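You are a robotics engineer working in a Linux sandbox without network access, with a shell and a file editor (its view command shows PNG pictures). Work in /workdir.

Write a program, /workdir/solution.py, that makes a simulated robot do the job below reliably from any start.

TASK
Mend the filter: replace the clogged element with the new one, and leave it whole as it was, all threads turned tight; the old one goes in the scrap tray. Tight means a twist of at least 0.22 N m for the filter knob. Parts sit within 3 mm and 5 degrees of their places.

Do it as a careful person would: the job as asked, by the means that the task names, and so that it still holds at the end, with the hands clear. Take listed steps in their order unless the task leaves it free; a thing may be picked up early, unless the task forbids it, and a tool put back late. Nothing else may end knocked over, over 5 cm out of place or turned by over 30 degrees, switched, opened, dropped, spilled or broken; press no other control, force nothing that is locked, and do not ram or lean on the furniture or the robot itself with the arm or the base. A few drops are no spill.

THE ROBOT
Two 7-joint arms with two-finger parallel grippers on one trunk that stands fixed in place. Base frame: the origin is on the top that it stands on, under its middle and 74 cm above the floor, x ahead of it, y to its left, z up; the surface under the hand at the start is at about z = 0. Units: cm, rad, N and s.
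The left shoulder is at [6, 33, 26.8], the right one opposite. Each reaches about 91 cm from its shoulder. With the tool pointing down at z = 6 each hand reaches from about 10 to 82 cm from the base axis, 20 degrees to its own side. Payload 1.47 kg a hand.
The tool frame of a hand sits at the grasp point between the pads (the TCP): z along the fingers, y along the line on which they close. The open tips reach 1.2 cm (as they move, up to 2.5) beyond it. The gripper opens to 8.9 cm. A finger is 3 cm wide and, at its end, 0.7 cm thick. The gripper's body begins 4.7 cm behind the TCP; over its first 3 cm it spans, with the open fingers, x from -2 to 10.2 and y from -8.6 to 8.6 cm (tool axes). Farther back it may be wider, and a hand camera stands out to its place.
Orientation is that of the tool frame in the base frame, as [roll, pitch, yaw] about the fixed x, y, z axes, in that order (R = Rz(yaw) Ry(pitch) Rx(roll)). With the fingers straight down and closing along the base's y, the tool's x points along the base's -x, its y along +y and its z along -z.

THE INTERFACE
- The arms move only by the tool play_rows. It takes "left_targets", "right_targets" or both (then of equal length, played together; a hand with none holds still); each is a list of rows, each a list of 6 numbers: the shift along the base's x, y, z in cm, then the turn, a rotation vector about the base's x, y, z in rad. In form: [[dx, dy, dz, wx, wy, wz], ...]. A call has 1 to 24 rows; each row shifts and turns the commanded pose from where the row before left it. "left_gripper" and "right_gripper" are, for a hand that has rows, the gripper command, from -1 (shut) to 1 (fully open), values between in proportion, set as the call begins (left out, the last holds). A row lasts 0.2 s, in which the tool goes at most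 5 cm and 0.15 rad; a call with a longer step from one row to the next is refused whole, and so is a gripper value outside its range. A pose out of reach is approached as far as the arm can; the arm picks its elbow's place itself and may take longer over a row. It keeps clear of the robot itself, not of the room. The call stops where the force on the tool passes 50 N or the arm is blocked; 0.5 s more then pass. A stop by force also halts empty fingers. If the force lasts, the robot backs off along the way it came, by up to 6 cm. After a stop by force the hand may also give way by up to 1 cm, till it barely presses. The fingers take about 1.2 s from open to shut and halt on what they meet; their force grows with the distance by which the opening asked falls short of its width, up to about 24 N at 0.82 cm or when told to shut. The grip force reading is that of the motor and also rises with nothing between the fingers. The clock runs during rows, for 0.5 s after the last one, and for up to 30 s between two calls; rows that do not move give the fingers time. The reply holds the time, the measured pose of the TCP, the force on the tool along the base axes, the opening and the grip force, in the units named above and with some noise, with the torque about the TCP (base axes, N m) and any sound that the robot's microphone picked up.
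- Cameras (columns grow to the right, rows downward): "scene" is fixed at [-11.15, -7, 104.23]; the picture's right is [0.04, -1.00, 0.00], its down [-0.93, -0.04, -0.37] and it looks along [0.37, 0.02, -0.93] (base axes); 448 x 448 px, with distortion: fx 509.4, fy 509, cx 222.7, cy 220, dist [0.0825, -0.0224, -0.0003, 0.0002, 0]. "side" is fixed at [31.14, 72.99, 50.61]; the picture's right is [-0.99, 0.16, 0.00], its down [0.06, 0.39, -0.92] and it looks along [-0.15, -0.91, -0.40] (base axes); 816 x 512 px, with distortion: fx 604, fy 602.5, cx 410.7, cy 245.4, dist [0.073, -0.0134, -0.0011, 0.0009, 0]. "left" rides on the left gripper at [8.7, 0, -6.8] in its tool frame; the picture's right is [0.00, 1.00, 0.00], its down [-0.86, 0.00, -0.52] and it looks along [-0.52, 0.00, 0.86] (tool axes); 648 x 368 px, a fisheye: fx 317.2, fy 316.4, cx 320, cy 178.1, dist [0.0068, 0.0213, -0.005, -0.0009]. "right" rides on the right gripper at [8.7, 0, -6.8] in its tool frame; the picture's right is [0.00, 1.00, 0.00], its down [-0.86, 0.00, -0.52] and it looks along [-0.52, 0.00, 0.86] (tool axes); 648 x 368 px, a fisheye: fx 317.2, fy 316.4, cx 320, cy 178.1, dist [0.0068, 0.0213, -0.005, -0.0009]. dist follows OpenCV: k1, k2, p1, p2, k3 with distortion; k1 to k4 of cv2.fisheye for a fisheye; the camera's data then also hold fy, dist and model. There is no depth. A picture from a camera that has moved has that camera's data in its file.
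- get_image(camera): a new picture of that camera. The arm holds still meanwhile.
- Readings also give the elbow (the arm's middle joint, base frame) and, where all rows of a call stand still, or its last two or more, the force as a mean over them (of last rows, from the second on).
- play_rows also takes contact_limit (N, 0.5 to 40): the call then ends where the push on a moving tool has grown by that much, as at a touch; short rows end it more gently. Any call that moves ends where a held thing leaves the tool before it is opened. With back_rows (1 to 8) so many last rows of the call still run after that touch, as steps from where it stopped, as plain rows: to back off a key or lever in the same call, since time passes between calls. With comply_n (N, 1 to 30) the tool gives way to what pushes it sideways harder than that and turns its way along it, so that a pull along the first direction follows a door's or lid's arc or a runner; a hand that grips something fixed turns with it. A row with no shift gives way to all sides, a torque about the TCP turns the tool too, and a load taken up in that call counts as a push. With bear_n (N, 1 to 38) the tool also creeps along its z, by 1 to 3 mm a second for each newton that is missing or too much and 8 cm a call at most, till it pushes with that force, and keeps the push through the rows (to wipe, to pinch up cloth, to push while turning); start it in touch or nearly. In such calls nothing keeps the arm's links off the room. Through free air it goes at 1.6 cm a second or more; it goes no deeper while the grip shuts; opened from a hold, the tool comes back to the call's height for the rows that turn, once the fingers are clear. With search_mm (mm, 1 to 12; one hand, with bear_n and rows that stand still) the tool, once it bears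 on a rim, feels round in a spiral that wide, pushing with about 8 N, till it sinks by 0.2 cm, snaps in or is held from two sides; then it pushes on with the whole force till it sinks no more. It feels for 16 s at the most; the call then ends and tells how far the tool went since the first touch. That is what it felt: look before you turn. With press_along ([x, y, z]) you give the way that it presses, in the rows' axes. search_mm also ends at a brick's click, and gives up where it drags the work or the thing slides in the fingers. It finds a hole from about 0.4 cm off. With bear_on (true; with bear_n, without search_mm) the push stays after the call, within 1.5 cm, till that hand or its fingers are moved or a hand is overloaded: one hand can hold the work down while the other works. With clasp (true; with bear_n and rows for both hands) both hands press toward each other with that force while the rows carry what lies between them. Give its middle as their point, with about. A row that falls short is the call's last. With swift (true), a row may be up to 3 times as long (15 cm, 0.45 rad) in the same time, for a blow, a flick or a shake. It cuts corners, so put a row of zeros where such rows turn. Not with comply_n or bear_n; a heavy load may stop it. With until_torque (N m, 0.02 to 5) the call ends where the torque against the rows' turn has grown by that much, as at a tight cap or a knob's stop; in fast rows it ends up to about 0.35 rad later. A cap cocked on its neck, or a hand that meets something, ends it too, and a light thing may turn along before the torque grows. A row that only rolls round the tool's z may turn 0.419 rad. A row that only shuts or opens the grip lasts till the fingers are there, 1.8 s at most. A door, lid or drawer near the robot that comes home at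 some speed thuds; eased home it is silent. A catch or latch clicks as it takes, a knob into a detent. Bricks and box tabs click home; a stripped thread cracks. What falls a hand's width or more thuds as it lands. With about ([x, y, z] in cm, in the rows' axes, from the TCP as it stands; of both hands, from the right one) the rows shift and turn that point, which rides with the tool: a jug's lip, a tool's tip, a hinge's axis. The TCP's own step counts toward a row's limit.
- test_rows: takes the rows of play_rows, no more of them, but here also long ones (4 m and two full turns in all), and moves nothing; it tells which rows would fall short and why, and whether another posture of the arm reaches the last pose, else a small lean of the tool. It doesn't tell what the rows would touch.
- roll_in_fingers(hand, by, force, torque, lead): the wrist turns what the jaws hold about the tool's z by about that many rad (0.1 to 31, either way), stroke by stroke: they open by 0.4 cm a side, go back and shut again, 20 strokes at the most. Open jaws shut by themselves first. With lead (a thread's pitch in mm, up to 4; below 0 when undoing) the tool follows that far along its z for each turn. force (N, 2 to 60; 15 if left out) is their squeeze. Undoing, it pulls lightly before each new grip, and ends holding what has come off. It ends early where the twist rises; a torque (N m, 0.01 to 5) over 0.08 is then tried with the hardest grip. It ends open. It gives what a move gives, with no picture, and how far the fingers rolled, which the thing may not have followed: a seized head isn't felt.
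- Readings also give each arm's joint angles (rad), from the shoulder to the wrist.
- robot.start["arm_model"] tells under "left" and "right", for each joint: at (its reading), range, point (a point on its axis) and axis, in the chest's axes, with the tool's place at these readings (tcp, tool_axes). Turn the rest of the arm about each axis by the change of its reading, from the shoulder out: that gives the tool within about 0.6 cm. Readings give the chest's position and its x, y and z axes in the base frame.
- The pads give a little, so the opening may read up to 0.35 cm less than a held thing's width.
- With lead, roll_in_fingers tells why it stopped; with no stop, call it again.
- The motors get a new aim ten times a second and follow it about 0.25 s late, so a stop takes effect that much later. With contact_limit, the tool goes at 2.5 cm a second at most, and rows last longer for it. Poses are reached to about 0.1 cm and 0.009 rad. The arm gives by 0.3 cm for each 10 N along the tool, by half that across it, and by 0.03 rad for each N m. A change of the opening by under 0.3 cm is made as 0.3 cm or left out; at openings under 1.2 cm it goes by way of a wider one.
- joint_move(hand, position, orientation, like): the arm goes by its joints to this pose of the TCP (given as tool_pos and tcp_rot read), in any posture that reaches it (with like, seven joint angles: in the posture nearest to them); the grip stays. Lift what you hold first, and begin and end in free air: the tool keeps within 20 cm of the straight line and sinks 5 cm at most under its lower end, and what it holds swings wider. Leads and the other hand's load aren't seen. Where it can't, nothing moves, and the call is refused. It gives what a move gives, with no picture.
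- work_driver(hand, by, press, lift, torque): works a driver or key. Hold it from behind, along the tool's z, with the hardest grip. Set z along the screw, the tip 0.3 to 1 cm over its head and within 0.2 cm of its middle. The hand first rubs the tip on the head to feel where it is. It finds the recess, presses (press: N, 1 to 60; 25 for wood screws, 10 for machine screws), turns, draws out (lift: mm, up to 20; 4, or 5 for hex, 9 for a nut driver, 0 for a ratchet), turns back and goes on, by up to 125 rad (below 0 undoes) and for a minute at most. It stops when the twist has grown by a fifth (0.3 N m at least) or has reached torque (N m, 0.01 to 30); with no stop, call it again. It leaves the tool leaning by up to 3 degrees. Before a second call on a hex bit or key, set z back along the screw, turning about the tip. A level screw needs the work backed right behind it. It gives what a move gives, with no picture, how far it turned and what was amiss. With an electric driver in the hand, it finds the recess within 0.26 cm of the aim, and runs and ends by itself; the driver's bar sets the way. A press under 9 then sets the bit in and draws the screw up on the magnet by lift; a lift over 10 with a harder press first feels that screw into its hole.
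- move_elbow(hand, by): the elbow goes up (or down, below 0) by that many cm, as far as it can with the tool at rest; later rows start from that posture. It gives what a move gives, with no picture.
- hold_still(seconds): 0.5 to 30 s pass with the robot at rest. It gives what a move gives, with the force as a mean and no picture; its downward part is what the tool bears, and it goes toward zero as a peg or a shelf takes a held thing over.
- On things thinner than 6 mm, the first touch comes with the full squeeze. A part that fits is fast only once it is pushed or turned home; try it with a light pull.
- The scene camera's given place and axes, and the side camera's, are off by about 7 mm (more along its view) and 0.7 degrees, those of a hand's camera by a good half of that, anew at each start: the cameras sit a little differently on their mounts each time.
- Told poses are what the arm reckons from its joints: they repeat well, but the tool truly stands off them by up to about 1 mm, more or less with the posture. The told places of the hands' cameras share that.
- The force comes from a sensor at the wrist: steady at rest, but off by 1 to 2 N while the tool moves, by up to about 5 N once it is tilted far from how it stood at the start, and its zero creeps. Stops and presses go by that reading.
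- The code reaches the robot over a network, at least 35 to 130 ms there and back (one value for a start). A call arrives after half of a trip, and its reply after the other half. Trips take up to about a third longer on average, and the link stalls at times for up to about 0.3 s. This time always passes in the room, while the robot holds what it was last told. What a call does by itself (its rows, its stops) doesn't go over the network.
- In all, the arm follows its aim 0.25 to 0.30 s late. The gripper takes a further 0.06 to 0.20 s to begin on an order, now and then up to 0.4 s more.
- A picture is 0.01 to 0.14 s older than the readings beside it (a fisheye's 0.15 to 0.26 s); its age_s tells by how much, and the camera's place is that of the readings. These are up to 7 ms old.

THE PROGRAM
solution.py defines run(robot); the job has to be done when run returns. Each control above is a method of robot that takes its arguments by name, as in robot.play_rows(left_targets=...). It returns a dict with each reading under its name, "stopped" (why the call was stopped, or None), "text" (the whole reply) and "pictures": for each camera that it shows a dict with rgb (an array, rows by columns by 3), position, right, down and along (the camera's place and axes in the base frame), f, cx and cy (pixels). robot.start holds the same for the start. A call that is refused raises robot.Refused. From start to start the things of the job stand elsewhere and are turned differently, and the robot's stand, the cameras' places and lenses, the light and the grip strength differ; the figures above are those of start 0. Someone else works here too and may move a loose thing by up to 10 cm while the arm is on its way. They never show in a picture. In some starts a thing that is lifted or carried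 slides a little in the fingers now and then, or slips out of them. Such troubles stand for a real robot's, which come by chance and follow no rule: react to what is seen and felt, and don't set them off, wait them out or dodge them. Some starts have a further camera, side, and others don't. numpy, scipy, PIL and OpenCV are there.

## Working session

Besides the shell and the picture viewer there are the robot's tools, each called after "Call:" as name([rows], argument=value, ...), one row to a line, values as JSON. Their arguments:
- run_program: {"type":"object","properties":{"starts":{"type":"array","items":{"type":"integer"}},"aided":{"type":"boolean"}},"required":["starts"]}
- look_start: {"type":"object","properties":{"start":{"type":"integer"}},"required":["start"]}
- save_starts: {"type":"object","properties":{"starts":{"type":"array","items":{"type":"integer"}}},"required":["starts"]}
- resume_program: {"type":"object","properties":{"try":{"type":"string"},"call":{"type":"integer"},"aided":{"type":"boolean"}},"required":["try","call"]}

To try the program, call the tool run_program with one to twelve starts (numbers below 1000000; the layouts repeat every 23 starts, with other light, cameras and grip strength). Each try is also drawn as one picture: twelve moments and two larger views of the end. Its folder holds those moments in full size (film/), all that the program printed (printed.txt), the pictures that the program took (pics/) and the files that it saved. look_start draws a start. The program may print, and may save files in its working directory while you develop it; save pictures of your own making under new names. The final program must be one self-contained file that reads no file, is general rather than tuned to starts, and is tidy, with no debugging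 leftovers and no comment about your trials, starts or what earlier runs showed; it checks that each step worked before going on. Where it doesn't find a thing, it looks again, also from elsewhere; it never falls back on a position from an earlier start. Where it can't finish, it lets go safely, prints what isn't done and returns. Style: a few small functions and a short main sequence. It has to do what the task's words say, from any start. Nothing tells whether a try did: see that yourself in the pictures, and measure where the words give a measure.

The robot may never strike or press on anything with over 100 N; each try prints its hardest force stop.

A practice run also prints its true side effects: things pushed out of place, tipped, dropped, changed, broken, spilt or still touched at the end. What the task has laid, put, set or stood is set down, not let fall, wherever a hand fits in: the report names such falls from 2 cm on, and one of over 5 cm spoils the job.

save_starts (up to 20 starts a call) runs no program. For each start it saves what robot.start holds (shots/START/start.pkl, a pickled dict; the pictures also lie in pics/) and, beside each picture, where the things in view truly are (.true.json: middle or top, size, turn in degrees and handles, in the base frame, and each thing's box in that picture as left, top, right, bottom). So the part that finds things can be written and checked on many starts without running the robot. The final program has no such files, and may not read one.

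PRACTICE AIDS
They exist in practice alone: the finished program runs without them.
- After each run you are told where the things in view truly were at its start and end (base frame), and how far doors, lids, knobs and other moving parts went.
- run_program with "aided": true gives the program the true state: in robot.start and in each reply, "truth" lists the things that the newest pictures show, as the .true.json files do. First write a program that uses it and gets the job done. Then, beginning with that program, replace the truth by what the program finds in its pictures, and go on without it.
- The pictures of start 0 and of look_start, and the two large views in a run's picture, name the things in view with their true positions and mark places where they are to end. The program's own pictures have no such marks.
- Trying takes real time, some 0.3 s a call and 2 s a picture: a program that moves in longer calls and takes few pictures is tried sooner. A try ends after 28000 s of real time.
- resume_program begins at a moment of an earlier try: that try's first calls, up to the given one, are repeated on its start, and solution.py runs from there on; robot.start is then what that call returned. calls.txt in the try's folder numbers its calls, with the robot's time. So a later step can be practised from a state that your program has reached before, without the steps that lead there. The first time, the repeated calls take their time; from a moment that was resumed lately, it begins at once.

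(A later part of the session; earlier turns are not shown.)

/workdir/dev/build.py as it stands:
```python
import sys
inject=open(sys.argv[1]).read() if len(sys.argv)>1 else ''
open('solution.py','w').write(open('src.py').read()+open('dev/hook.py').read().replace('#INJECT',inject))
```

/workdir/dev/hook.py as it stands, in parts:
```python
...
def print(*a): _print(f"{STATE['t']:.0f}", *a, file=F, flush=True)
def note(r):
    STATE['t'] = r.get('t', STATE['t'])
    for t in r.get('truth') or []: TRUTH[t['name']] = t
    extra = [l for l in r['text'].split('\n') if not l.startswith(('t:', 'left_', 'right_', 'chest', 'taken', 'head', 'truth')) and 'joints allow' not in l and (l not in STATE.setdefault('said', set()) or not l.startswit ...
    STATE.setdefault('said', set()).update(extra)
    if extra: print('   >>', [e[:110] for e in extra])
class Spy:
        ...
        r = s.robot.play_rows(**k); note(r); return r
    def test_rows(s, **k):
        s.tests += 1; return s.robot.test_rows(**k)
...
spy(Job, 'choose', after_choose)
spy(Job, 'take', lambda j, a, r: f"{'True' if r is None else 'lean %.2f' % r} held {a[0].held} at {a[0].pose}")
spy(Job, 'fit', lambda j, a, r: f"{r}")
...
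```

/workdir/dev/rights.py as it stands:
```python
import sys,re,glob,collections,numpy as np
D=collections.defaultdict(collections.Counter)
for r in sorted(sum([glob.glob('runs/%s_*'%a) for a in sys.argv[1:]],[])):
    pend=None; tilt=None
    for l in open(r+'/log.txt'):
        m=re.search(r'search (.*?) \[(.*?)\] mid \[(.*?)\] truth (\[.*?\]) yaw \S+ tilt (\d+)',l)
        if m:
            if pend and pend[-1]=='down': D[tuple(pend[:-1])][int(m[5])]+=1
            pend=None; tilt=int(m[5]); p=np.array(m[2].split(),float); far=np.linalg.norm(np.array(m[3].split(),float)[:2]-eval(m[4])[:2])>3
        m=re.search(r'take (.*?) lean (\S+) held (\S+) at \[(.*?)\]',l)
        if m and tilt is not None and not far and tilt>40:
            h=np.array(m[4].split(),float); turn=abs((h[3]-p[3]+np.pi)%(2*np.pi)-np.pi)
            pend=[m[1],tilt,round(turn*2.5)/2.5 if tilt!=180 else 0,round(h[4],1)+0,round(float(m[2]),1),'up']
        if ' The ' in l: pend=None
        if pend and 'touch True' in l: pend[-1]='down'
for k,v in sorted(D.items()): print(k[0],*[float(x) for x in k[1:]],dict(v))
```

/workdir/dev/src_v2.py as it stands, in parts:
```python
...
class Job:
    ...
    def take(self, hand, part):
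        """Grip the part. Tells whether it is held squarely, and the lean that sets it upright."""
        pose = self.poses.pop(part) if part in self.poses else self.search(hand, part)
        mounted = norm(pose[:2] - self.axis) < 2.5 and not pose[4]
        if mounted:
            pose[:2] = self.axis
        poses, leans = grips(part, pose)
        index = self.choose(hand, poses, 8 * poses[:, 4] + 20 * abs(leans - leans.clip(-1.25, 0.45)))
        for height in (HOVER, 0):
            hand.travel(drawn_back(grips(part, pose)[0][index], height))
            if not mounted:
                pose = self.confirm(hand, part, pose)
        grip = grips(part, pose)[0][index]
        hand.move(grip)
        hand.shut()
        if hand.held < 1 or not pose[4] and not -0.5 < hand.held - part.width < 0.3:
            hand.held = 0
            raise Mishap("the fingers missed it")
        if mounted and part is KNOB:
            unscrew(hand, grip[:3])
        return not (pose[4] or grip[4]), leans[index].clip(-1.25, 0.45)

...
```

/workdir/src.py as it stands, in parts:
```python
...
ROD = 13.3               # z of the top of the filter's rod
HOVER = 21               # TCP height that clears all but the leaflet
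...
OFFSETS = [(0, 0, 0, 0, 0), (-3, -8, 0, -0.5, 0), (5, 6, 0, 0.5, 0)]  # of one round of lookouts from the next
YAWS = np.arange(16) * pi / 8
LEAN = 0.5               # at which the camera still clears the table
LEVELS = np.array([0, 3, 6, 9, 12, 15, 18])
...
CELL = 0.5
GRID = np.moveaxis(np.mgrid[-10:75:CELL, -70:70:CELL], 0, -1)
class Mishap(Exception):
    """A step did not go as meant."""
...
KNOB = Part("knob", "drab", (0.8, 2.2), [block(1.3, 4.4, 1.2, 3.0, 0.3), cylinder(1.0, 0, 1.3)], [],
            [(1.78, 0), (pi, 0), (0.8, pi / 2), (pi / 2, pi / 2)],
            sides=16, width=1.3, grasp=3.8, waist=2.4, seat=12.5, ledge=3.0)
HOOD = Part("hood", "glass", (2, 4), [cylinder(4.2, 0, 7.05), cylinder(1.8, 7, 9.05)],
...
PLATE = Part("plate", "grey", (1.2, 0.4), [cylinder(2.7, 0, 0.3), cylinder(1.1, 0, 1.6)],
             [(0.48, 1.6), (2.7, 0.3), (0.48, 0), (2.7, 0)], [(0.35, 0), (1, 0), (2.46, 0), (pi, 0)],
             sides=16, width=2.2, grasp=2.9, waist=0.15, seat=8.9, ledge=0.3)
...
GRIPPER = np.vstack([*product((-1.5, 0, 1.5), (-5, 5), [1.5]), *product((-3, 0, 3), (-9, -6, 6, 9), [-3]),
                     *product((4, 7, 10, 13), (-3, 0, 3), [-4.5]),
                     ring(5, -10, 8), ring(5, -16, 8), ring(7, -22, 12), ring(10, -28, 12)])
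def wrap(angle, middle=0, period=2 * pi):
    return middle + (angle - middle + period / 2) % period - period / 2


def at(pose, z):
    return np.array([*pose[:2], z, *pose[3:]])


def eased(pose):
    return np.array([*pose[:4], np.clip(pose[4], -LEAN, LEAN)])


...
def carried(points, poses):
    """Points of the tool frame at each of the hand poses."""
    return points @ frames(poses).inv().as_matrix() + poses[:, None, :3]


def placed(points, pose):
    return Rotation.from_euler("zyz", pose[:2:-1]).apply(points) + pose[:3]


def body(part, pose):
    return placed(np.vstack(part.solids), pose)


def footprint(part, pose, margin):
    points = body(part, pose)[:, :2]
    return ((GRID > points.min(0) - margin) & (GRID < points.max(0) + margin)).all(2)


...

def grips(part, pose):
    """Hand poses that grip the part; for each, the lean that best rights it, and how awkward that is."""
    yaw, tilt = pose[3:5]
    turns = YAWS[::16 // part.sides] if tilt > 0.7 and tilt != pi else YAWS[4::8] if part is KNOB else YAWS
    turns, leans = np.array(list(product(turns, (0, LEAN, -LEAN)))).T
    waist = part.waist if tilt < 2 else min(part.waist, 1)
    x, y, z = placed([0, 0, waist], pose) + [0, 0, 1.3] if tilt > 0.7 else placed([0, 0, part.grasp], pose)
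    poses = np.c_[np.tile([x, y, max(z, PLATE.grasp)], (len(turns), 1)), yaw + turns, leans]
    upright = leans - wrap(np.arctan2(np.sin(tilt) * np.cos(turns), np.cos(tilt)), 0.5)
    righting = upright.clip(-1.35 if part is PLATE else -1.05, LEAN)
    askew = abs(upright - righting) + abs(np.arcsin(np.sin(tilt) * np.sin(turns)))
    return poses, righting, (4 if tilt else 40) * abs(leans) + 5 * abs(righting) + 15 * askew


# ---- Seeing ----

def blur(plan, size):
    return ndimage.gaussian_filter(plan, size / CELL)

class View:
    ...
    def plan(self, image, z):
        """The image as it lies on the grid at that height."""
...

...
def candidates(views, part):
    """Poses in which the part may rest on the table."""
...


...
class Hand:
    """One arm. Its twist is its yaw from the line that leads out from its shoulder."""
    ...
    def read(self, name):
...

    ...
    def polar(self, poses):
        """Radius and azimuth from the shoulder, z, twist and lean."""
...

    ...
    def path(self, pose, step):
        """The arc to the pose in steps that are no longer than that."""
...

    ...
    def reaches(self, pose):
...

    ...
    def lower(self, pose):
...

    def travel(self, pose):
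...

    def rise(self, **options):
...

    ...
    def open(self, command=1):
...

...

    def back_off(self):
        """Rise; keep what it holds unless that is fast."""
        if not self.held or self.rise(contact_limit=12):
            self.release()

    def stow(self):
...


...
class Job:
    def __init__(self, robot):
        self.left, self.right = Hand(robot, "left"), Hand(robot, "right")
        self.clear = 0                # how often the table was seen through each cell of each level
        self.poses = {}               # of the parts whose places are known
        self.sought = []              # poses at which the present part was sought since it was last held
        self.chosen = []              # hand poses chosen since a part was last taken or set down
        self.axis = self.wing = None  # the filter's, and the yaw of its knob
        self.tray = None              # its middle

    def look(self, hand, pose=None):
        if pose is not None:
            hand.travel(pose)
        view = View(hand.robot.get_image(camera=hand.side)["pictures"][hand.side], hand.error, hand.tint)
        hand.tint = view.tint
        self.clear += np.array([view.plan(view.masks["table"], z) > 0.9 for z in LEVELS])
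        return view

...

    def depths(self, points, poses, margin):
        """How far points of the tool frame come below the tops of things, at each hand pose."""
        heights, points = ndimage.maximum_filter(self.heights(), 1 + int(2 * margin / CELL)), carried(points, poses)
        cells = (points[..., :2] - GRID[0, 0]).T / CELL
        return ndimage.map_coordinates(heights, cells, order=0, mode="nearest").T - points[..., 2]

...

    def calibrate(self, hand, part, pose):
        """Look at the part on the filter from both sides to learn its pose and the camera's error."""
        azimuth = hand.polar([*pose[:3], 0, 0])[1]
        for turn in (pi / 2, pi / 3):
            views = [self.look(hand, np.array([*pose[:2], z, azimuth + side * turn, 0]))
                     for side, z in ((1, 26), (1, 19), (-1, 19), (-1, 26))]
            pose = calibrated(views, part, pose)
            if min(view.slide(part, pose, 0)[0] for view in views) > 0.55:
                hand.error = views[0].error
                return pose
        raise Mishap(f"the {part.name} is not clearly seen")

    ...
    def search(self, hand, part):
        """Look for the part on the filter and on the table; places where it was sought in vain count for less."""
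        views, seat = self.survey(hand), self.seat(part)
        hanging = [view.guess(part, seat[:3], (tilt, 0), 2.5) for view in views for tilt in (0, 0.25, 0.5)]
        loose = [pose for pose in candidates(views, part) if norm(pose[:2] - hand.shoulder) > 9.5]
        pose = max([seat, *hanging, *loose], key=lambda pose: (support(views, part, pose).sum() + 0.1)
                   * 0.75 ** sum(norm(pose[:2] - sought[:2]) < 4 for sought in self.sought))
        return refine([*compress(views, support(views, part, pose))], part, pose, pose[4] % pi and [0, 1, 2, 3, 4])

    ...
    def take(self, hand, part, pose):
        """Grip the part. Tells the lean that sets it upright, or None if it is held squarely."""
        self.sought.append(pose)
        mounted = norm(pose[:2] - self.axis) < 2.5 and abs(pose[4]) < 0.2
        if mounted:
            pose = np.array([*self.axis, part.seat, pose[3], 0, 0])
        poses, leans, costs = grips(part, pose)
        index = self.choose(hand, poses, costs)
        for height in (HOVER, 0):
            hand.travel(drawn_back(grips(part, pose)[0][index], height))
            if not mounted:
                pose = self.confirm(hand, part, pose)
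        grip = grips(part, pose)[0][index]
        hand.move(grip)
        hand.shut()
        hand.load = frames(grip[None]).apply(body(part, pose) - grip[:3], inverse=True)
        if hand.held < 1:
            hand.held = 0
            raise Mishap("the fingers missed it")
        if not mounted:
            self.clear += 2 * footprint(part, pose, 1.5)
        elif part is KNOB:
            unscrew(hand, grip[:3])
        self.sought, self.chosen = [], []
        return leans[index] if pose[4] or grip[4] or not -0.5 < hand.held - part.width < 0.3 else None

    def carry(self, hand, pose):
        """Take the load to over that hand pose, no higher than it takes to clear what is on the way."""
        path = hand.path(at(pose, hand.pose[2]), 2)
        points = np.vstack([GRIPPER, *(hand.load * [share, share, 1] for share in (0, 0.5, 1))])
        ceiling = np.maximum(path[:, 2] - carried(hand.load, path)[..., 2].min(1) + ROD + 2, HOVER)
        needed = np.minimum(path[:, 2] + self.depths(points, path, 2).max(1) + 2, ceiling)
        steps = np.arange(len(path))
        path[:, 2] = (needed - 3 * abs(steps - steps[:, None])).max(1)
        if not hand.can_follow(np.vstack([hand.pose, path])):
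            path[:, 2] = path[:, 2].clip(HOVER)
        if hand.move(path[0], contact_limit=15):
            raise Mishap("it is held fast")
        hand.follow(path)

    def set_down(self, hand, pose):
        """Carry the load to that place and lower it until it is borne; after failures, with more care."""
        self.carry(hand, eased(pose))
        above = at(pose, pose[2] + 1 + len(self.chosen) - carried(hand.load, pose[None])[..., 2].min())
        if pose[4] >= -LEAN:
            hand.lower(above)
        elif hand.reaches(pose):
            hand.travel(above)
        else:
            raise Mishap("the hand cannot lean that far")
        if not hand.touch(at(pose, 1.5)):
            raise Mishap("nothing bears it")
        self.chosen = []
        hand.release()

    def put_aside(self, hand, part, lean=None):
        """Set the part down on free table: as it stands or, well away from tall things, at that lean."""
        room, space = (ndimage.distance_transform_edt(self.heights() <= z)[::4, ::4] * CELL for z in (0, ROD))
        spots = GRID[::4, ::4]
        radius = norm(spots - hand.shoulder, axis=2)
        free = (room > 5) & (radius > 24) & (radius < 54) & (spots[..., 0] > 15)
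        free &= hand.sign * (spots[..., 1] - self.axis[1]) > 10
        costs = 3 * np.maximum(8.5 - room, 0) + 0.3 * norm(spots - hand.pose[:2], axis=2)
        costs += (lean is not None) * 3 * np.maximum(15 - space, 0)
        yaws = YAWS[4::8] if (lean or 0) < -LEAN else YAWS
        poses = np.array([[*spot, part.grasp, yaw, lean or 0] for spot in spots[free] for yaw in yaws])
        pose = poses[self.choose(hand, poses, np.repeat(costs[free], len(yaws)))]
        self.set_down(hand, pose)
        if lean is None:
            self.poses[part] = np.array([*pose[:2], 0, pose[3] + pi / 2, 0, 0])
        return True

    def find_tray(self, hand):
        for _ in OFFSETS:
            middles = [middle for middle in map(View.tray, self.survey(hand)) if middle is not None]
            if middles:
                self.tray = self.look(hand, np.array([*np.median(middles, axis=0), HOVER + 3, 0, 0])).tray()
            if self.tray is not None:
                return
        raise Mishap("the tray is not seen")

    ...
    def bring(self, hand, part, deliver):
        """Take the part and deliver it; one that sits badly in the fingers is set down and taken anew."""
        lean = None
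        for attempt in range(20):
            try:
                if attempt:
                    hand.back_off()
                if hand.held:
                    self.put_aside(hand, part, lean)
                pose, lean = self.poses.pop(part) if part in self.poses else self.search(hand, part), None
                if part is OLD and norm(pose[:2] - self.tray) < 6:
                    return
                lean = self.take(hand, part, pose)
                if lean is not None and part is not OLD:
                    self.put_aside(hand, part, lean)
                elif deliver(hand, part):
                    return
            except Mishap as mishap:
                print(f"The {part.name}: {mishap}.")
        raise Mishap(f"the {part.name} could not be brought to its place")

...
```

View /workdir/v/a.png

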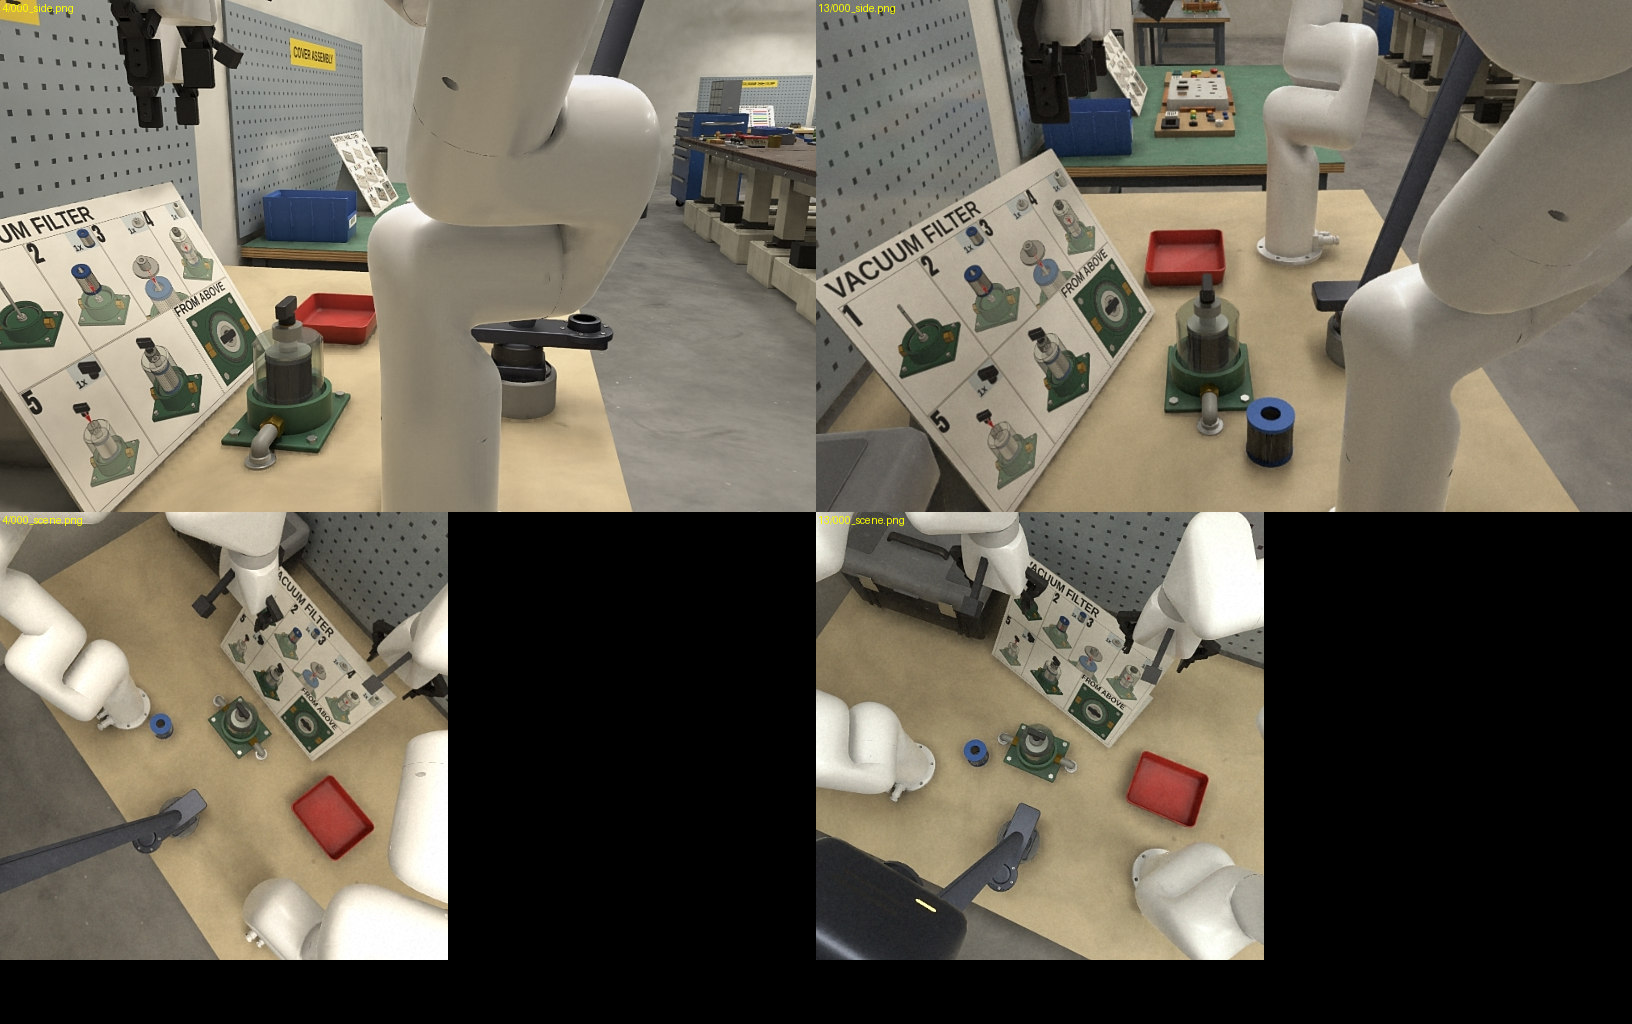

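```bash
cd /workdir && cp src.py dev/src_v6.py && python - <<'EOF'
s=open('src.py').read()
def rep(a,b,n=1):
    global s
    assert s.count(a)==n,(a,s.count(a))
    s=s.replace(a,b)
rep("YAWS = np.arange(16) * pi / 8","YAWS = np.arange(32) * pi / 16")
rep("sides=16","sides=32",2)
a=s.index('def grips(part, pose):'); b=s.index('# ---- Seeing ----')
s=s[:a]+'''def grips(part, pose):
    """Hand poses that grip the part, how awkward they are, and for each its turn and the lean that rights it."""
    yaw, tilt = pose[3:5]
    lying = tilt > 0.7
    turns = YAWS[::len(YAWS) // part.sides] if lying and tilt != pi else YAWS
    turns, leans = np.array(list(product(turns, (0, LEAN, -LEAN)))).T
    waist = part.waist if tilt < 2 else min(part.waist, 1)
    x, y, z = placed([0, 0, waist], pose) + [0, 0, 1.3] if lying else placed([0, 0, part.grasp], pose)
    poses = np.c_[np.tile([x, y, max(z, PLATE.grasp)], (len(turns), 1)), yaw + turns, leans]
    upright = leans - wrap(np.arctan2(np.sin(tilt) * np.cos(turns), np.cos(tilt)), 0.5)
    righting = upright.clip(-1.35 if part is PLATE else -1.05, LEAN)
    askew = abs(upright - righting) + abs(np.arcsin(np.sin(tilt) * np.sin(turns)))
    if part is KNOB and not tilt % pi:
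        askew += 1.5 * abs(np.cos(turns))
    return poses, (4 if tilt else 40) * abs(leans) + 5 * abs(righting) + 15 * askew, np.c_[turns, righting]


'''+s[b:]
rep('''        self.clear += np.array([view.plan(view.masks["table"], z) > 0.9 for z in LEVELS])
''','''        if self.axis is None:
            self.clear += np.array([view.plan(view.masks["table"], z) > 0.9 for z in LEVELS])
''')
rep("# how often the table was seen through each cell of each level","# how often the first views saw the table through each cell of each level")
a=s.index('    def depths(self'); b=s.index('    def calibrate(self')
s=s[:a]+'''    def tops(self, points, margin=0):
        """How high things stand within the margin round each of the points."""
        heights = ndimage.maximum_filter(self.heights(), 1 + int(2 * margin / CELL))
        return ndimage.map_coordinates(heights, (points[..., :2] - GRID[0, 0]).T / CELL, order=0, mode="nearest").T

    def choose(self, hand, poses, costs):
        """The index of the hand pose in reach that costs least, keeps the gripper clear and has not just failed."""
        twists, points = abs(hand.polar(poses)[3]), carried(GRIPPER, poses)
        cramp = np.maximum(26 - norm(points[:, -12:, :2].mean(1) - hand.shoulder, axis=1), 0)
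        costs = costs + twists + 2 * cramp
        for margin in (0, 1, 2.5):
            costs += (self.tops(points, margin) - points[..., 2]).clip(0, 2).sum(1)
        for failed in self.chosen:
            costs += 30 * (norm(poses[:, :2] - failed[:2], axis=1) < 5) * (abs(wrap(poses[:, 3] - failed[3])) < 0.7)
        for index in np.argsort(costs)[:300]:
            if twists[index] < 3 and hand.reaches(poses[index]):
                self.chosen.append(poses[index])
                return index
        raise Mishap("it is out of reach")

'''+s[b:]
rep('''        loose = [pose for pose in candidates(views, part) if norm(pose[:2] - hand.shoulder) > 9.5]
''','''        loose = [pose for pose in candidates(views, part)
                 if norm(pose[:2] - hand.shoulder) > 9.5 and np.median(self.tops(body(part, pose))) < LEVELS[-1]]
''')
rep('''Grip the part. Tells the lean that sets it upright, or None if it is held squarely.''','''Grip the part. Tells the grip's turn and the lean that rights the part, or None if it is held squarely.''')
rep('''        poses, leans, costs = grips(part, pose)
        index = self.choose(hand, poses, costs)
''','''        poses, costs, rightings = grips(part, pose)
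        index = self.choose(hand, poses, costs * (100 if mounted else 1))
''')
rep('''        if not mounted:
            self.clear += 2 * footprint(part, pose, 1.5)
        elif part is KNOB:
''','''        if mounted and part is KNOB:
''')
rep("return leans[index] if","return rightings[index] if")
rep('''        points = np.vstack([GRIPPER, *(hand.load * [share, share, 1] for share in (0, 0.5, 1))])
        ceiling = np.maximum(path[:, 2] - carried(hand.load, path)[..., 2].min(1) + ROD + 2, HOVER)
        needed = np.minimum(path[:, 2] + self.depths(points, path, 2).max(1) + 2, ceiling)
''','''        points = carried(np.vstack([GRIPPER, *(hand.load * [share, share, 1] for share in (0, 0.5, 1))]), path)
        ceiling = np.maximum(path[:, 2] - points[..., 2].min(1) + ROD + 2, HOVER)
        needed = np.minimum(path[:, 2] + (self.tops(points, 2) - points[..., 2]).max(1) + 2, ceiling)
''')
a=s.index('    def put_aside(self'); b=s.index('    def find_tray(self')
s=s[:a]+'''    def put_aside(self, hand, part, righting=None):
        """Set the part down on free table: as it stands, or righted and placed so as to be easily taken again."""
        turn, lean = (0, 0) if righting is None else righting
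        room, space = (ndimage.distance_transform_edt(self.heights() <= z)[::4, ::4] * CELL for z in (0, ROD))
        spots = GRID[::4, ::4]
        radius = norm(spots - hand.shoulder, axis=2)
        free = (room > 5) & (radius > 24) & (radius < 54) & (spots[..., 0] > 15)
        free &= hand.sign * (spots[..., 1] - self.axis[1]) > 10
        costs = 3 * np.maximum((8.5 if righting is None else 16) - room, 0) + 0.5 * np.maximum(18 - space, 0)
        costs += 0.3 * norm(spots - hand.pose[:2], axis=2)
        yaws = YAWS[8::16] if lean < -LEAN else YAWS[::2]
        poses = np.array([[*spot, part.grasp, yaw, lean] for spot in spots[free] for yaw in yaws])
        next_twists = abs(wrap(hand.polar(poses)[3] - turn))
        pose = poses[self.choose(hand, poses, np.repeat(costs[free], len(yaws)) + 20 * np.maximum(next_twists - 1.5, 0))]
        self.set_down(hand, pose)
        if righting is None:
            self.poses[part] = np.array([*pose[:2], 0, pose[3] + pi / 2, 0, 0])
        return True

'''+s[b:]
a=s.index('        lean = None\n        for attempt'); b=s.index('            except Mishap as mishap:')
s=s[:a]+s[a:b].replace('lean','righting')+s[b:]
open('src.py','w').write(s)
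h=open('dev/hook.py').read()
h=h.replace("'lean %.2f' % r","'lean %.2f' % r[1]")
open('dev/hook.py','w').write(h)
EOF
cat src.py > solution.py; cat >> solution.py <<'EOF'


def run(robot):
    import random
    np.set_printoptions(suppress=True, precision=1, linewidth=200)
    h = Hand(robot, 'left'); Hand(robot, 'right').stow()
    reset = robot.start['right_tool_pos'][0] * 1000 % 2 > 1
    print('reset', reset)
    random.seed(1)
    def elbow():
        t = h.reply['t']; h.reply = robot.move_elbow(hand='left', by=30); return f"-> {h.read('elbow')} {h.reply['t'] - t:.0f}s"
    for k in range(22):
        x, y = random.choice([28, 30, 32]), random.choice([22, 26, 30, 38, 44, 50, 54])
        yaw = random.choice([-1.57, 1.57]) if 30 <= y <= 44 else 1.57 if y > 44 else -1.57
        pose = np.array([x, y, 12, yaw, random.choice([-1.05, -1.05, -1.35])])
        out = f"{pose} "
        try:
            h.travel(np.array([random.uniform(26, 34), random.uniform(15, 50), 21, random.uniform(-2.4, 2.4), random.choice([0, 0.5])]))
        except Mishap as m: out += 'pre ' + str(m)
        try:
            h.travel(eased(at(pose, 21))); out += f"{h.read('elbow')}"
            if k % 2: out += elbow()
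            if not h.reaches(at(pose, 3.5)): out += ' NO'
            else:
                h.travel(pose); out += f" down {h.read('elbow')}"; h.rise(); out += f" up {h.read('elbow')}"
        except Mishap as m:
            out += f" STUCK {m} {h.pose} {h.read('elbow')} {h.read('joint angles')}"
            try: out += elbow(); h.rise(); out += ' freed'
            except Exception as m: out += ' still ' + str(m)
        print(out)
EOF
python -c "import solution"
```

```text
(no output)
```

Call:
run_program(starts=[32], aided=true)

```text
start 32: the program ran to its end; ended at 394 s after 174 calls; force stops 0; side effects: none; picture: runs/026_start32/film.png
truly, at the start (base frame, cm): new element middle [41.7, 30.3, 2.8], turned -121.0 degrees; hold-down plate middle [32.3, 0.0, 9.7], turned -90.0 degrees; filter hood middle [32.3, 0.0, 7.9], turned -90.0 degrees; filter knob middle [32.3, 0.0, 14.0], turned -90.0 degrees; clogged element middle [32.3, 0.0, 6.2], turned -90.0 degrees; tray top [35.8, -33.0, 0.4], turned -90.0 degrees; leaflet middle [58.9, -2.2, 13.3], turned -93.0 degrees; scrap tray middle [35.8, -33.0, 1.8], turned -90.0 degrees
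truly, at the end (base frame, cm): new element middle [41.7, 30.3, 2.8], turned -121.0 degrees; hold-down plate middle [32.3, 0.0, 9.7], turned -90.0 degrees; filter hood middle [32.3, 0.0, 7.9], turned -90.0 degrees; filter knob middle [32.3, 0.0, 14.0], turned -90.0 degrees; clogged element middle [32.3, 0.0, 6.2], turned -90.0 degrees; tray top [35.8, -33.0, 0.4], turned -90.0 degrees; tool box lid middle [65.2, 47.0, 16.7], turned to -0.0 degrees (shut 0.0, open 105.0); scrap tray middle [35.8, -33.0, 1.8], turned -90.0 degrees; tool box middle [65.3, 47.0, 6.2], turned -87.0 degrees
truly, parts that move: tool box lid turns from 0 (shut) to 105 (open) degrees: -0 at the start, -0 to -0 on the way, -0 at the end
reset False
[28.  44.  12.  -1.6 -1.1] [-14.1  49.7  41. ] down [-12.   55.3  34.6] up [-14.1  49.6  41.2]
[28.  22.  12.  -1.6 -1.1] [-10.6  51.9  42.8]-> [-14.1  37.3  48.3] 1s down [-1.3 40.8 54.6] up [-14.1  37.6  48.3]
[32.  38.  12.   1.6 -1.4] [-7.6 10.6 40.8] down [-2.2  8.7 42. ] up [-9.9 21.  48.9]
[28.  22.  12.  -1.6 -1.1] [-11.2  50.2  43.9]-> [-14.2  35.4  48.5] 1s down [-0.1 38.5 55.4] up [-14.2  35.5  48.6]
[30.  50.  12.   1.6 -1.1] [ 1.2  7.4 41.3] down [ 2.5 27.4 55.8] up [-10.   28.2  51.4]
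[30.  26.  12.  -1.6 -1.4] [-7.5 57.4 37.3]-> [-11.7  34.2  50.7] 2s down [16.9 34.  54.5] up [-11.8  34.8  50.6]
[30.  54.  12.   1.6 -1.4] [ 1.2 12.4 47.8] down [12.4 34.2 55.8] up [-7.2 26.  52.6]
[28.  50.  12.   1.6 -1.1] [-11.3  23.8  49.2]-> [-11.3  23.8  49.2] 1s down [-0.  22.9 54.1] up [-11.7  25.8  49.6]
[32.  54.  12.   1.6 -1.4] [-5.5 27.3 53.7] down [13.6 35.1 55.5] up [-5.6 27.  53.6]
[32.  38.  12.  -1.6 -1.1] [-10.5  53.6  40.6]-> [-6.  33.9 54. ] 2s down [13.6 36.7 55.4] up [-6.1 34.1 54. ]
[30.  44.  12.   1.6 -1.1] [-5.6  9.4 40.7] down [ 0.8 23.3 54.5] up [-11.6  26.4  49.9]
[30.  38.  12.  -1.6 -1.1] [-11.9  54.9  36. ]-> [-6.6 30.8 53.7] 2s down [11.8 37.3 55.7] up [-6.9 31.2 53.6]
[32.  26.  12.  -1.6 -1.1] [-8.9 31.9 52.6] down [ 6.9 35.4 56.5] up [-9.2 31.8 52.4]
[30.  44.  12.   1.6 -1.4] [-6.   9.7 40.9]-> [-11.7  29.9  50.5] 2s down [15.  32.8 55.2] up [-11.8  29.3  50.3]
[30.  54.  12.   1.6 -1.4] [-8.2 28.  52.5] down [12.5 33.7 55.8] up [-8.4 27.8 52.3]
[30.  22.  12.  -1.6 -1.1] [-7.6 53.5 43.6]-> [-11.4  39.9  49.9] 1s down [ 0.2 43.4 54.1] up [-11.6  39.9  49.8]
[30.  54.  12.   1.6 -1.1] [-1.7 16.1 50. ] down [ 3.8 27.3 55.9] up [-7.7 26.9 52.5]
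[30.  44.  12.  -1.6 -1.1] [-12.5  53.1  38.7]-> [-2.2 30.8 55.3] 2s down [14.7 39.9 54.4] up [-2.4 31.  55.3]
[32.  54.  12.   1.6 -1.1] [ 5.8  9.5 45. ] down [ 7.3 15.7 51. ] up [-3.4 22.9 53.2]
[30.  22.  12.  -1.6 -1.1] [-10.   47.2  47.5]-> [-11.5  38.8  50.2] 1s down [ 1.3 41.5 54.9] up [-11.4  39.   50.2]
[30.  22.  12.  -1.6 -1.1] [-11.8  39.   49.9] down [ 1.  41.8 54.8] up [-11.3  39.1  50.3]
[32.  50.  12.   1.6 -1.1] [-0.1 11.4 46.4]-> [-5.7 22.2 52. ] 1s down [ 3.8 16.4 51.4] up [-6.  22.6 52. ]
```

```bash
cd /workdir && python - <<'EOF'
s=open('src.py').read()
def rep(a,b,n=1):
    global s
    assert s.count(a)==n,(a,s.count(a))
    s=s.replace(a,b)
rep('''    def back_off(self):
        """Rise; keep what it holds unless that is fast."""
''','''    def raise_elbow(self):
        with suppress(self.robot.Refused):
            self.reply = self.robot.move_elbow(hand=self.side, by=30)

    def back_off(self):
        """Rise; keep what it holds unless that is fast."""
        self.raise_elbow()
''')
rep('''        if pose[4] >= -LEAN:
            hand.lower(above)
        elif hand.reaches(pose):
            hand.travel(above)
        else:
            raise Mishap("the hand cannot lean that far")
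''','''        if pose[4] >= -LEAN:
            hand.lower(above)
        else:
            hand.raise_elbow()
            hand.travel(above)
''')
open('src.py','w').write(s)
h=open('dev/hook.py').read()
h=h.replace("    def test_rows(s","    def move_elbow(s, **k):\n        r = s.robot.move_elbow(**k); note(r); return r\n    def test_rows(s")
open('dev/hook.py','w').write(h)
EOF
python dev/build.py dev/inj_drop.py && python -c "import solution"
```

```text
(no output)
```

Call:
run_program(starts=[35,36,37,38,39,40,41,42,43,44,45,50], aided=true)

```text
start 35: the program ran to its end; ended at 2017 s after 1269 calls; force stops 0; side effects: lf clogged was dropped, not set down; lf hood was dropped, not set down; lf plate was dropped, not set down; picture: runs/027_start35/film.png
truly, at the start (base frame, cm): new element middle [28.8, 34.6, 2.8], turned -166.0 degrees; hold-down plate middle [27.3, 5.0, 9.7], turned -90.0 degrees; filter hood middle [27.3, 5.0, 7.9], turned -90.0 degrees; filter knob middle [27.3, 5.0, 14.0], turned -90.0 degrees; clogged element middle [27.3, 5.0, 6.2], turned -90.0 degrees; tray top [30.8, -28.0, 0.4], turned -90.0 degrees; leaflet middle [57.7, -3.1, 13.3], turned -102.0 degrees; scrap tray middle [30.8, -28.0, 1.8], turned -90.0 degrees; tool box lid middle [60.2, 52.0, 16.7], turned to -0.0 degrees (shut 0.0, open 105.0)
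truly, at the end (base frame, cm): new element middle [27.3, 5.1, 6.2], turned 74.0 degrees; hold-down plate middle [27.3, 5.0, 9.7], turned 145.0 degrees; filter hood middle [45.7, 45.1, 4.8], turned 144.0 degrees; filter knob middle [27.3, 5.0, 14.0], turned 125.0 degrees; clogged element middle [33.2, -23.3, 3.2], turned -59.0 degrees; tray top [30.8, -28.0, 0.4], turned -90.0 degrees; tool box lid middle [60.2, 52.0, 16.7], turned to -0.0 degrees (shut 0.0, open 105.0); scrap tray middle [30.8, -28.0, 1.8], turned -90.0 degrees; tool box middle [60.3, 52.0, 6.2], turned -87.0 degrees
truly, parts that move: tool box lid turns from 0 (shut) to 105 (open) degrees: -0 at the start, -0 to -0 on the way, -0 at the end

start 36: the program ran to its end; ended at 2774 s after 1581 calls; force stops 0; side effects: lf hood on the floor; lf clogged was dropped, not set down; lf hood was dropped, not set down; lf plate was dropped, not set down; picture: runs/027_start36/film.png
truly, at the start (base frame, cm): new element middle [15.3, 18.6, 2.8], turned 5.0 degrees; hold-down plate middle [22.3, 5.0, 9.7], turned -90.0 degrees; filter hood middle [22.3, 5.0, 7.9], turned -90.0 degrees; filter knob middle [22.3, 5.0, 14.0], turned -90.0 degrees; clogged element middle [22.3, 5.0, 6.2], turned -90.0 degrees; tray top [25.8, -28.0, 0.4], turned -90.0 degrees; leaflet middle [46.2, 5.2, 13.3], turned -108.0 degrees; scrap tray middle [25.8, -28.0, 1.8], turned -90.0 degrees; tool box lid middle [55.2, 52.0, 16.7], turned to -0.0 degrees (shut 0.0, open 105.0)
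truly, at the end (base frame, cm): new element middle [22.3, 5.0, 6.2], turned -14.0 degrees; hold-down plate middle [22.2, 5.1, 9.7], turned -124.0 degrees; filter hood middle [55.1, 101.5, -69.3], turned -72.0 degrees; filter knob middle [22.3, 5.0, 14.0], turned 125.0 degrees; clogged element middle [26.9, -23.0, 3.2], turned -144.0 degrees; tray top [25.8, -28.0, 0.4], turned -90.0 degrees; tool box lid middle [55.2, 52.0, 16.7], turned to -0.0 degrees (shut 0.0, open 105.0); scrap tray middle [25.8, -28.0, 1.8], turned -90.0 degrees; tool box middle [55.3, 52.0, 6.2], turned -87.0 degrees
truly, parts that move: tool box lid turns from 0 (shut) to 105 (open) degrees: -0 at the start, -0 to -0 on the way, -0 at the end

start 37: the program ran to its end; ended at 3930 s after 2332 calls; force stops 0; side effects: lf hood on the floor; lf plate was dropped, not set down; lf hood was dropped, not set down; lf clogged was dropped, not set down; picture: runs/027_start37/film.png
truly, at the start (base frame, cm): new element middle [26.8, 40.0, 2.8], turned -73.0 degrees; hold-down plate middle [27.3, 5.0, 9.7], turned -90.0 degrees; filter hood middle [27.3, 5.0, 7.9], turned -90.0 degrees; filter knob middle [27.3, 5.0, 14.0], turned -90.0 degrees; clogged element middle [27.3, 5.0, 6.2], turned -90.0 degrees; tray top [30.8, -28.0, 0.4], turned -90.0 degrees; leaflet middle [56.8, 5.3, 13.3], turned -102.0 degrees; scrap tray middle [30.8, -28.0, 1.8], turned -90.0 degrees
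truly, at the end (base frame, cm): new element middle [27.3, 5.0, 6.2], turned -19.0 degrees; hold-down plate middle [27.2, 5.1, 9.7], turned 13.0 degrees; filter hood middle [-111.0, 31.2, -69.8], turned 7.0 degrees; filter knob middle [29.7, 72.6, 0.9], turned 2.0 degrees; clogged element middle [31.0, -27.5, 3.2], turned -43.0 degrees; tray top [30.8, -28.0, 0.4], turned -90.0 degrees; tool box lid middle [60.2, 52.0, 16.7], turned to -0.0 degrees (shut 0.0, open 105.0); scrap tray middle [30.8, -28.0, 1.8], turned -90.0 degrees; tool box middle [60.3, 52.0, 6.2], turned -87.0 degrees
truly, parts that move: tool box lid turns from 0 (shut) to 105 (open) degrees: -0 at the start, -0 to -0 on the way, -0 at the end

start 38: the program ran to its end; ended at 3865 s after 2099 calls; force stops 0; side effects: lf plate was dropped, not set down; lf clogged was dropped, not set down; picture: runs/027_start38/film.png
truly, at the start (base frame, cm): new element middle [43.4, 23.4, 2.8], turned 27.0 degrees; hold-down plate middle [27.3, 5.0, 9.7], turned -90.0 degrees; filter hood middle [27.3, 5.0, 7.9], turned -90.0 degrees; filter knob middle [27.3, 5.0, 14.0], turned -90.0 degrees; clogged element middle [27.3, 5.0, 6.2], turned -90.0 degrees; tray top [30.8, -28.0, 0.4], turned -90.0 degrees; leaflet middle [59.5, 2.2, 13.3], turned -91.0 degrees
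truly, at the end (base frame, cm): new element middle [27.3, 5.1, 6.2], turned 76.0 degrees; hold-down plate middle [27.3, 5.0, 9.7], turned -67.0 degrees; filter hood middle [43.7, 39.3, 4.5], turned -30.0 degrees; filter knob middle [31.8, 64.5, 0.9], turned 8.0 degrees; clogged element middle [33.8, -26.9, 3.2], turned 180.0 degrees; tray top [30.8, -28.0, 0.4], turned -90.0 degrees; tool box lid middle [60.3, 52.0, 16.7], turned to -0.0 degrees (shut 0.0, open 105.0); scrap tray middle [30.8, -28.0, 1.8], turned -90.0 degrees; tool box middle [60.4, 52.0, 6.2], turned -87.0 degrees
truly, parts that move: tool box lid turns from 0 (shut) to 105 (open) degrees: -0 at the start, -0 to -0 on the way, -0 at the end

start 39: the program ran to its end; ended at 3627 s after 2019 calls; force stops 1, the hardest at 54 N; side effects: lf plate on the floor; lf hood was dropped, not set down; lf plate was dropped, not set down; lf clogged was dropped, not set down; picture: runs/027_start39/film.png
truly, at the start (base frame, cm): new element middle [35.8, 32.1, 2.8], turned 35.0 degrees; hold-down plate middle [27.3, 0.0, 9.7], turned -90.0 degrees; filter hood middle [27.3, 0.0, 7.9], turned -90.0 degrees; filter knob middle [27.3, 0.0, 14.0], turned -90.0 degrees; clogged element middle [27.3, 0.0, 6.2], turned -90.0 degrees; tray top [30.8, -33.0, 0.4], turned -90.0 degrees; leaflet middle [56.6, -6.9, 13.3], turned -89.0 degrees; scrap tray middle [30.8, -33.0, 1.8], turned -90.0 degrees
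truly, at the end (base frame, cm): new element middle [27.3, -0.1, 6.2], turned -32.0 degrees; hold-down plate middle [68.6, 88.7, -73.2], turned -178.0 degrees; filter hood middle [45.1, 61.4, 4.2], turned 9.0 degrees; filter knob middle [27.3, 0.0, 14.0], turned -56.0 degrees; clogged element middle [30.6, -33.0, 3.2], turned -56.0 degrees; tray top [30.8, -33.0, 0.4], turned -90.0 degrees; scrap tray middle [30.8, -33.0, 1.8], turned -90.0 degrees; tool box lid middle [60.2, 47.0, 16.7], turned to -0.0 degrees (shut 0.0, open 105.0); tool box middle [60.3, 47.0, 6.2], turned -87.0 degrees
truly, parts that move: tool box lid turns from 0 (shut) to 105 (open) degrees: -0 at the start, -0 to -0 on the way, -0 at the end

start 40: the program ran to its end; ended at 2936 s after 1609 calls; force stops 0; side effects: lf clogged was dropped, not set down; lf hood was dropped, not set down; picture: runs/027_start40/film.png
truly, at the start (base frame, cm): new element middle [34.9, 30.9, 2.8], turned -132.0 degrees; hold-down plate middle [32.3, 10.0, 9.7], turned -90.0 degrees; filter hood middle [32.3, 10.0, 7.9], turned -90.0 degrees; filter knob middle [32.3, 10.0, 14.0], turned -90.0 degrees; clogged element middle [32.3, 10.0, 6.2], turned -90.0 degrees; tray top [35.8, -23.0, 0.4], turned -90.0 degrees; leaflet middle [58.0, 1.6, 13.3], turned -84.0 degrees; scrap tray middle [35.8, -23.0, 1.8], turned -90.0 degrees
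truly, at the end (base frame, cm): new element middle [32.3, 9.9, 6.2], turned 12.0 degrees; hold-down plate middle [32.4, 10.0, 9.7], turned -58.0 degrees; filter hood middle [32.3, 9.9, 7.9], turned 53.0 degrees; filter knob middle [37.7, 19.0, 0.9], turned 14.0 degrees; clogged element middle [37.2, -19.6, 3.2], turned 149.0 degrees; tray top [35.8, -23.0, 0.4], turned -90.0 degrees; scrap tray middle [35.8, -23.0, 1.8], turned -90.0 degrees; tool box lid middle [65.2, 57.0, 16.7], turned to -0.0 degrees (shut 0.0, open 105.0)
truly, parts that move: tool box lid turns from 0 (shut) to 105 (open) degrees: -0 at the start, -0 to -0 on the way, -0 at the end

start 41: the simulator could not run this start; take another

start 42: the simulator could not run this start; take another

start 43: the program ran to its end; ended at 3061 s after 1874 calls; force stops 0; side effects: lf plate on the floor; lf hood on the floor; lf clogged was dropped, not set down; lf hood was dropped, not set down; lf plate was dropped, not set down; picture: runs/027_start43/film.png
truly, at the start (base frame, cm): new element middle [27.5, 28.2, 2.8], turned -5.0 degrees; hold-down plate middle [27.3, 0.0, 9.7], turned -90.0 degrees; filter hood middle [27.3, 0.0, 7.9], turned -90.0 degrees; filter knob middle [27.3, 0.0, 14.0], turned -90.0 degrees; clogged element middle [27.3, 0.0, 6.2], turned -90.0 degrees; tray top [30.8, -33.0, 0.4], turned -90.0 degrees; leaflet middle [52.8, -5.5, 13.3], turned -97.0 degrees; scrap tray middle [30.8, -33.0, 1.8], turned -90.0 degrees
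truly, at the end (base frame, cm): new element middle [27.3, 0.0, 6.2], turned -71.0 degrees; hold-down plate middle [37.8, 55.8, -72.4], turned -104.0 degrees; filter hood middle [36.5, 59.8, -69.9], turned -160.0 degrees; filter knob middle [27.3, 0.0, 14.0], turned -104.0 degrees; clogged element middle [30.9, -33.0, 3.2], turned 32.0 degrees; tray top [30.8, -33.0, 0.4], turned -90.0 degrees; scrap tray middle [30.8, -33.0, 1.8], turned -90.0 degrees; tool box lid middle [61.0, 48.4, 16.7], turned to -0.0 degrees (shut 0.0, open 105.0); tool box middle [61.1, 48.4, 6.2], turned -86.0 degrees
truly, parts that move: tool box lid turns from 0 (shut) to 105 (open) degrees: -0 at the start, -0 to -0 on the way, -0 at the end

start 44: the program ran to its end; ended at 2763 s after 1589 calls; force stops 0; side effects: lf plate was dropped, not set down; lf hood was dropped, not set down; picture: runs/027_start44/film.png
truly, at the start (base frame, cm): new element middle [33.9, 21.7, 2.8], turned 117.0 degrees; hold-down plate middle [27.3, 5.0, 9.7], turned -90.0 degrees; filter hood middle [27.3, 5.0, 7.9], turned -90.0 degrees; filter knob middle [27.3, 5.0, 14.0], turned -90.0 degrees; clogged element middle [27.3, 5.0, 6.2], turned -90.0 degrees; tray top [30.8, -28.0, 0.4], turned -90.0 degrees; leaflet middle [58.6, 2.6, 13.3], turned -92.0 degrees; scrap tray middle [30.8, -28.0, 1.8], turned -90.0 degrees
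truly, at the end (base frame, cm): new element middle [27.2, 5.0, 6.2], turned 142.0 degrees; hold-down plate middle [27.3, 4.9, 9.7], turned -21.0 degrees; filter hood middle [27.3, 5.0, 7.9], turned -34.0 degrees; filter knob middle [27.3, 5.0, 13.9], turned -91.0 degrees; clogged element middle [30.4, -27.5, 3.2], turned -114.0 degrees; tray top [30.4, -27.6, 0.4], turned -88.0 degrees; tool box lid middle [60.2, 52.0, 16.7], turned to -0.0 degrees (shut 0.0, open 105.0); scrap tray middle [30.4, -27.6, 1.8], turned -88.0 degrees; tool box middle [60.3, 52.0, 6.2], turned -87.0 degrees
truly, parts that move: tool box lid turns from 0 (shut) to 105 (open) degrees: -0 at the start, -0 to -0 on the way, -0 at the end

start 45: the simulator could not run this start; take another

start 50: the program did not end by itself; ended at 1295 s after 842 calls; force stops 0; side effects: none; picture: runs/027_start50/film.png
truly, at the start (base frame, cm): new element middle [10.3, 22.1, 2.8], turned 82.0 degrees; hold-down plate middle [27.3, 10.0, 9.7], turned -90.0 degrees; filter hood middle [27.3, 10.0, 7.9], turned -90.0 degrees; filter knob middle [27.3, 10.0, 14.0], turned -90.0 degrees; clogged element middle [27.3, 10.0, 6.2], turned -90.0 degrees; tray top [30.8, -23.0, 0.4], turned -90.0 degrees; leaflet middle [46.8, 11.5, 13.3], turned -91.0 degrees; tool box lid middle [60.2, 57.0, 16.7], turned to -0.0 degrees (shut 0.0, open 105.0)
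truly, at the end (base frame, cm): new element middle [10.3, 22.1, 2.8], turned 82.0 degrees; hold-down plate middle [27.3, 10.0, 9.7], turned -90.0 degrees; filter hood middle [27.9, 66.1, 4.5], turned -120.0 degrees; filter knob middle [30.2, 72.1, 0.9], turned -12.0 degrees; clogged element middle [27.3, 10.0, 6.2], turned -90.0 degrees; tray top [30.8, -23.0, 0.4], turned -90.0 degrees; tool box lid middle [60.2, 57.0, 16.7], turned to -0.0 degrees (shut 0.0, open 105.0); leaflet middle [47.5, 11.5, 13.3], turned -92.0 degrees; scrap tray middle [30.8, -23.0, 1.8], turned -90.0 degrees; tool box middle [60.3, 57.0, 6.2], turned -87.0 degrees
truly, parts that move: tool box lid turns from 0 (shut) to 105 (open) degrees: -0 at the start, -0 to -0 on the way, -0 at the end
```

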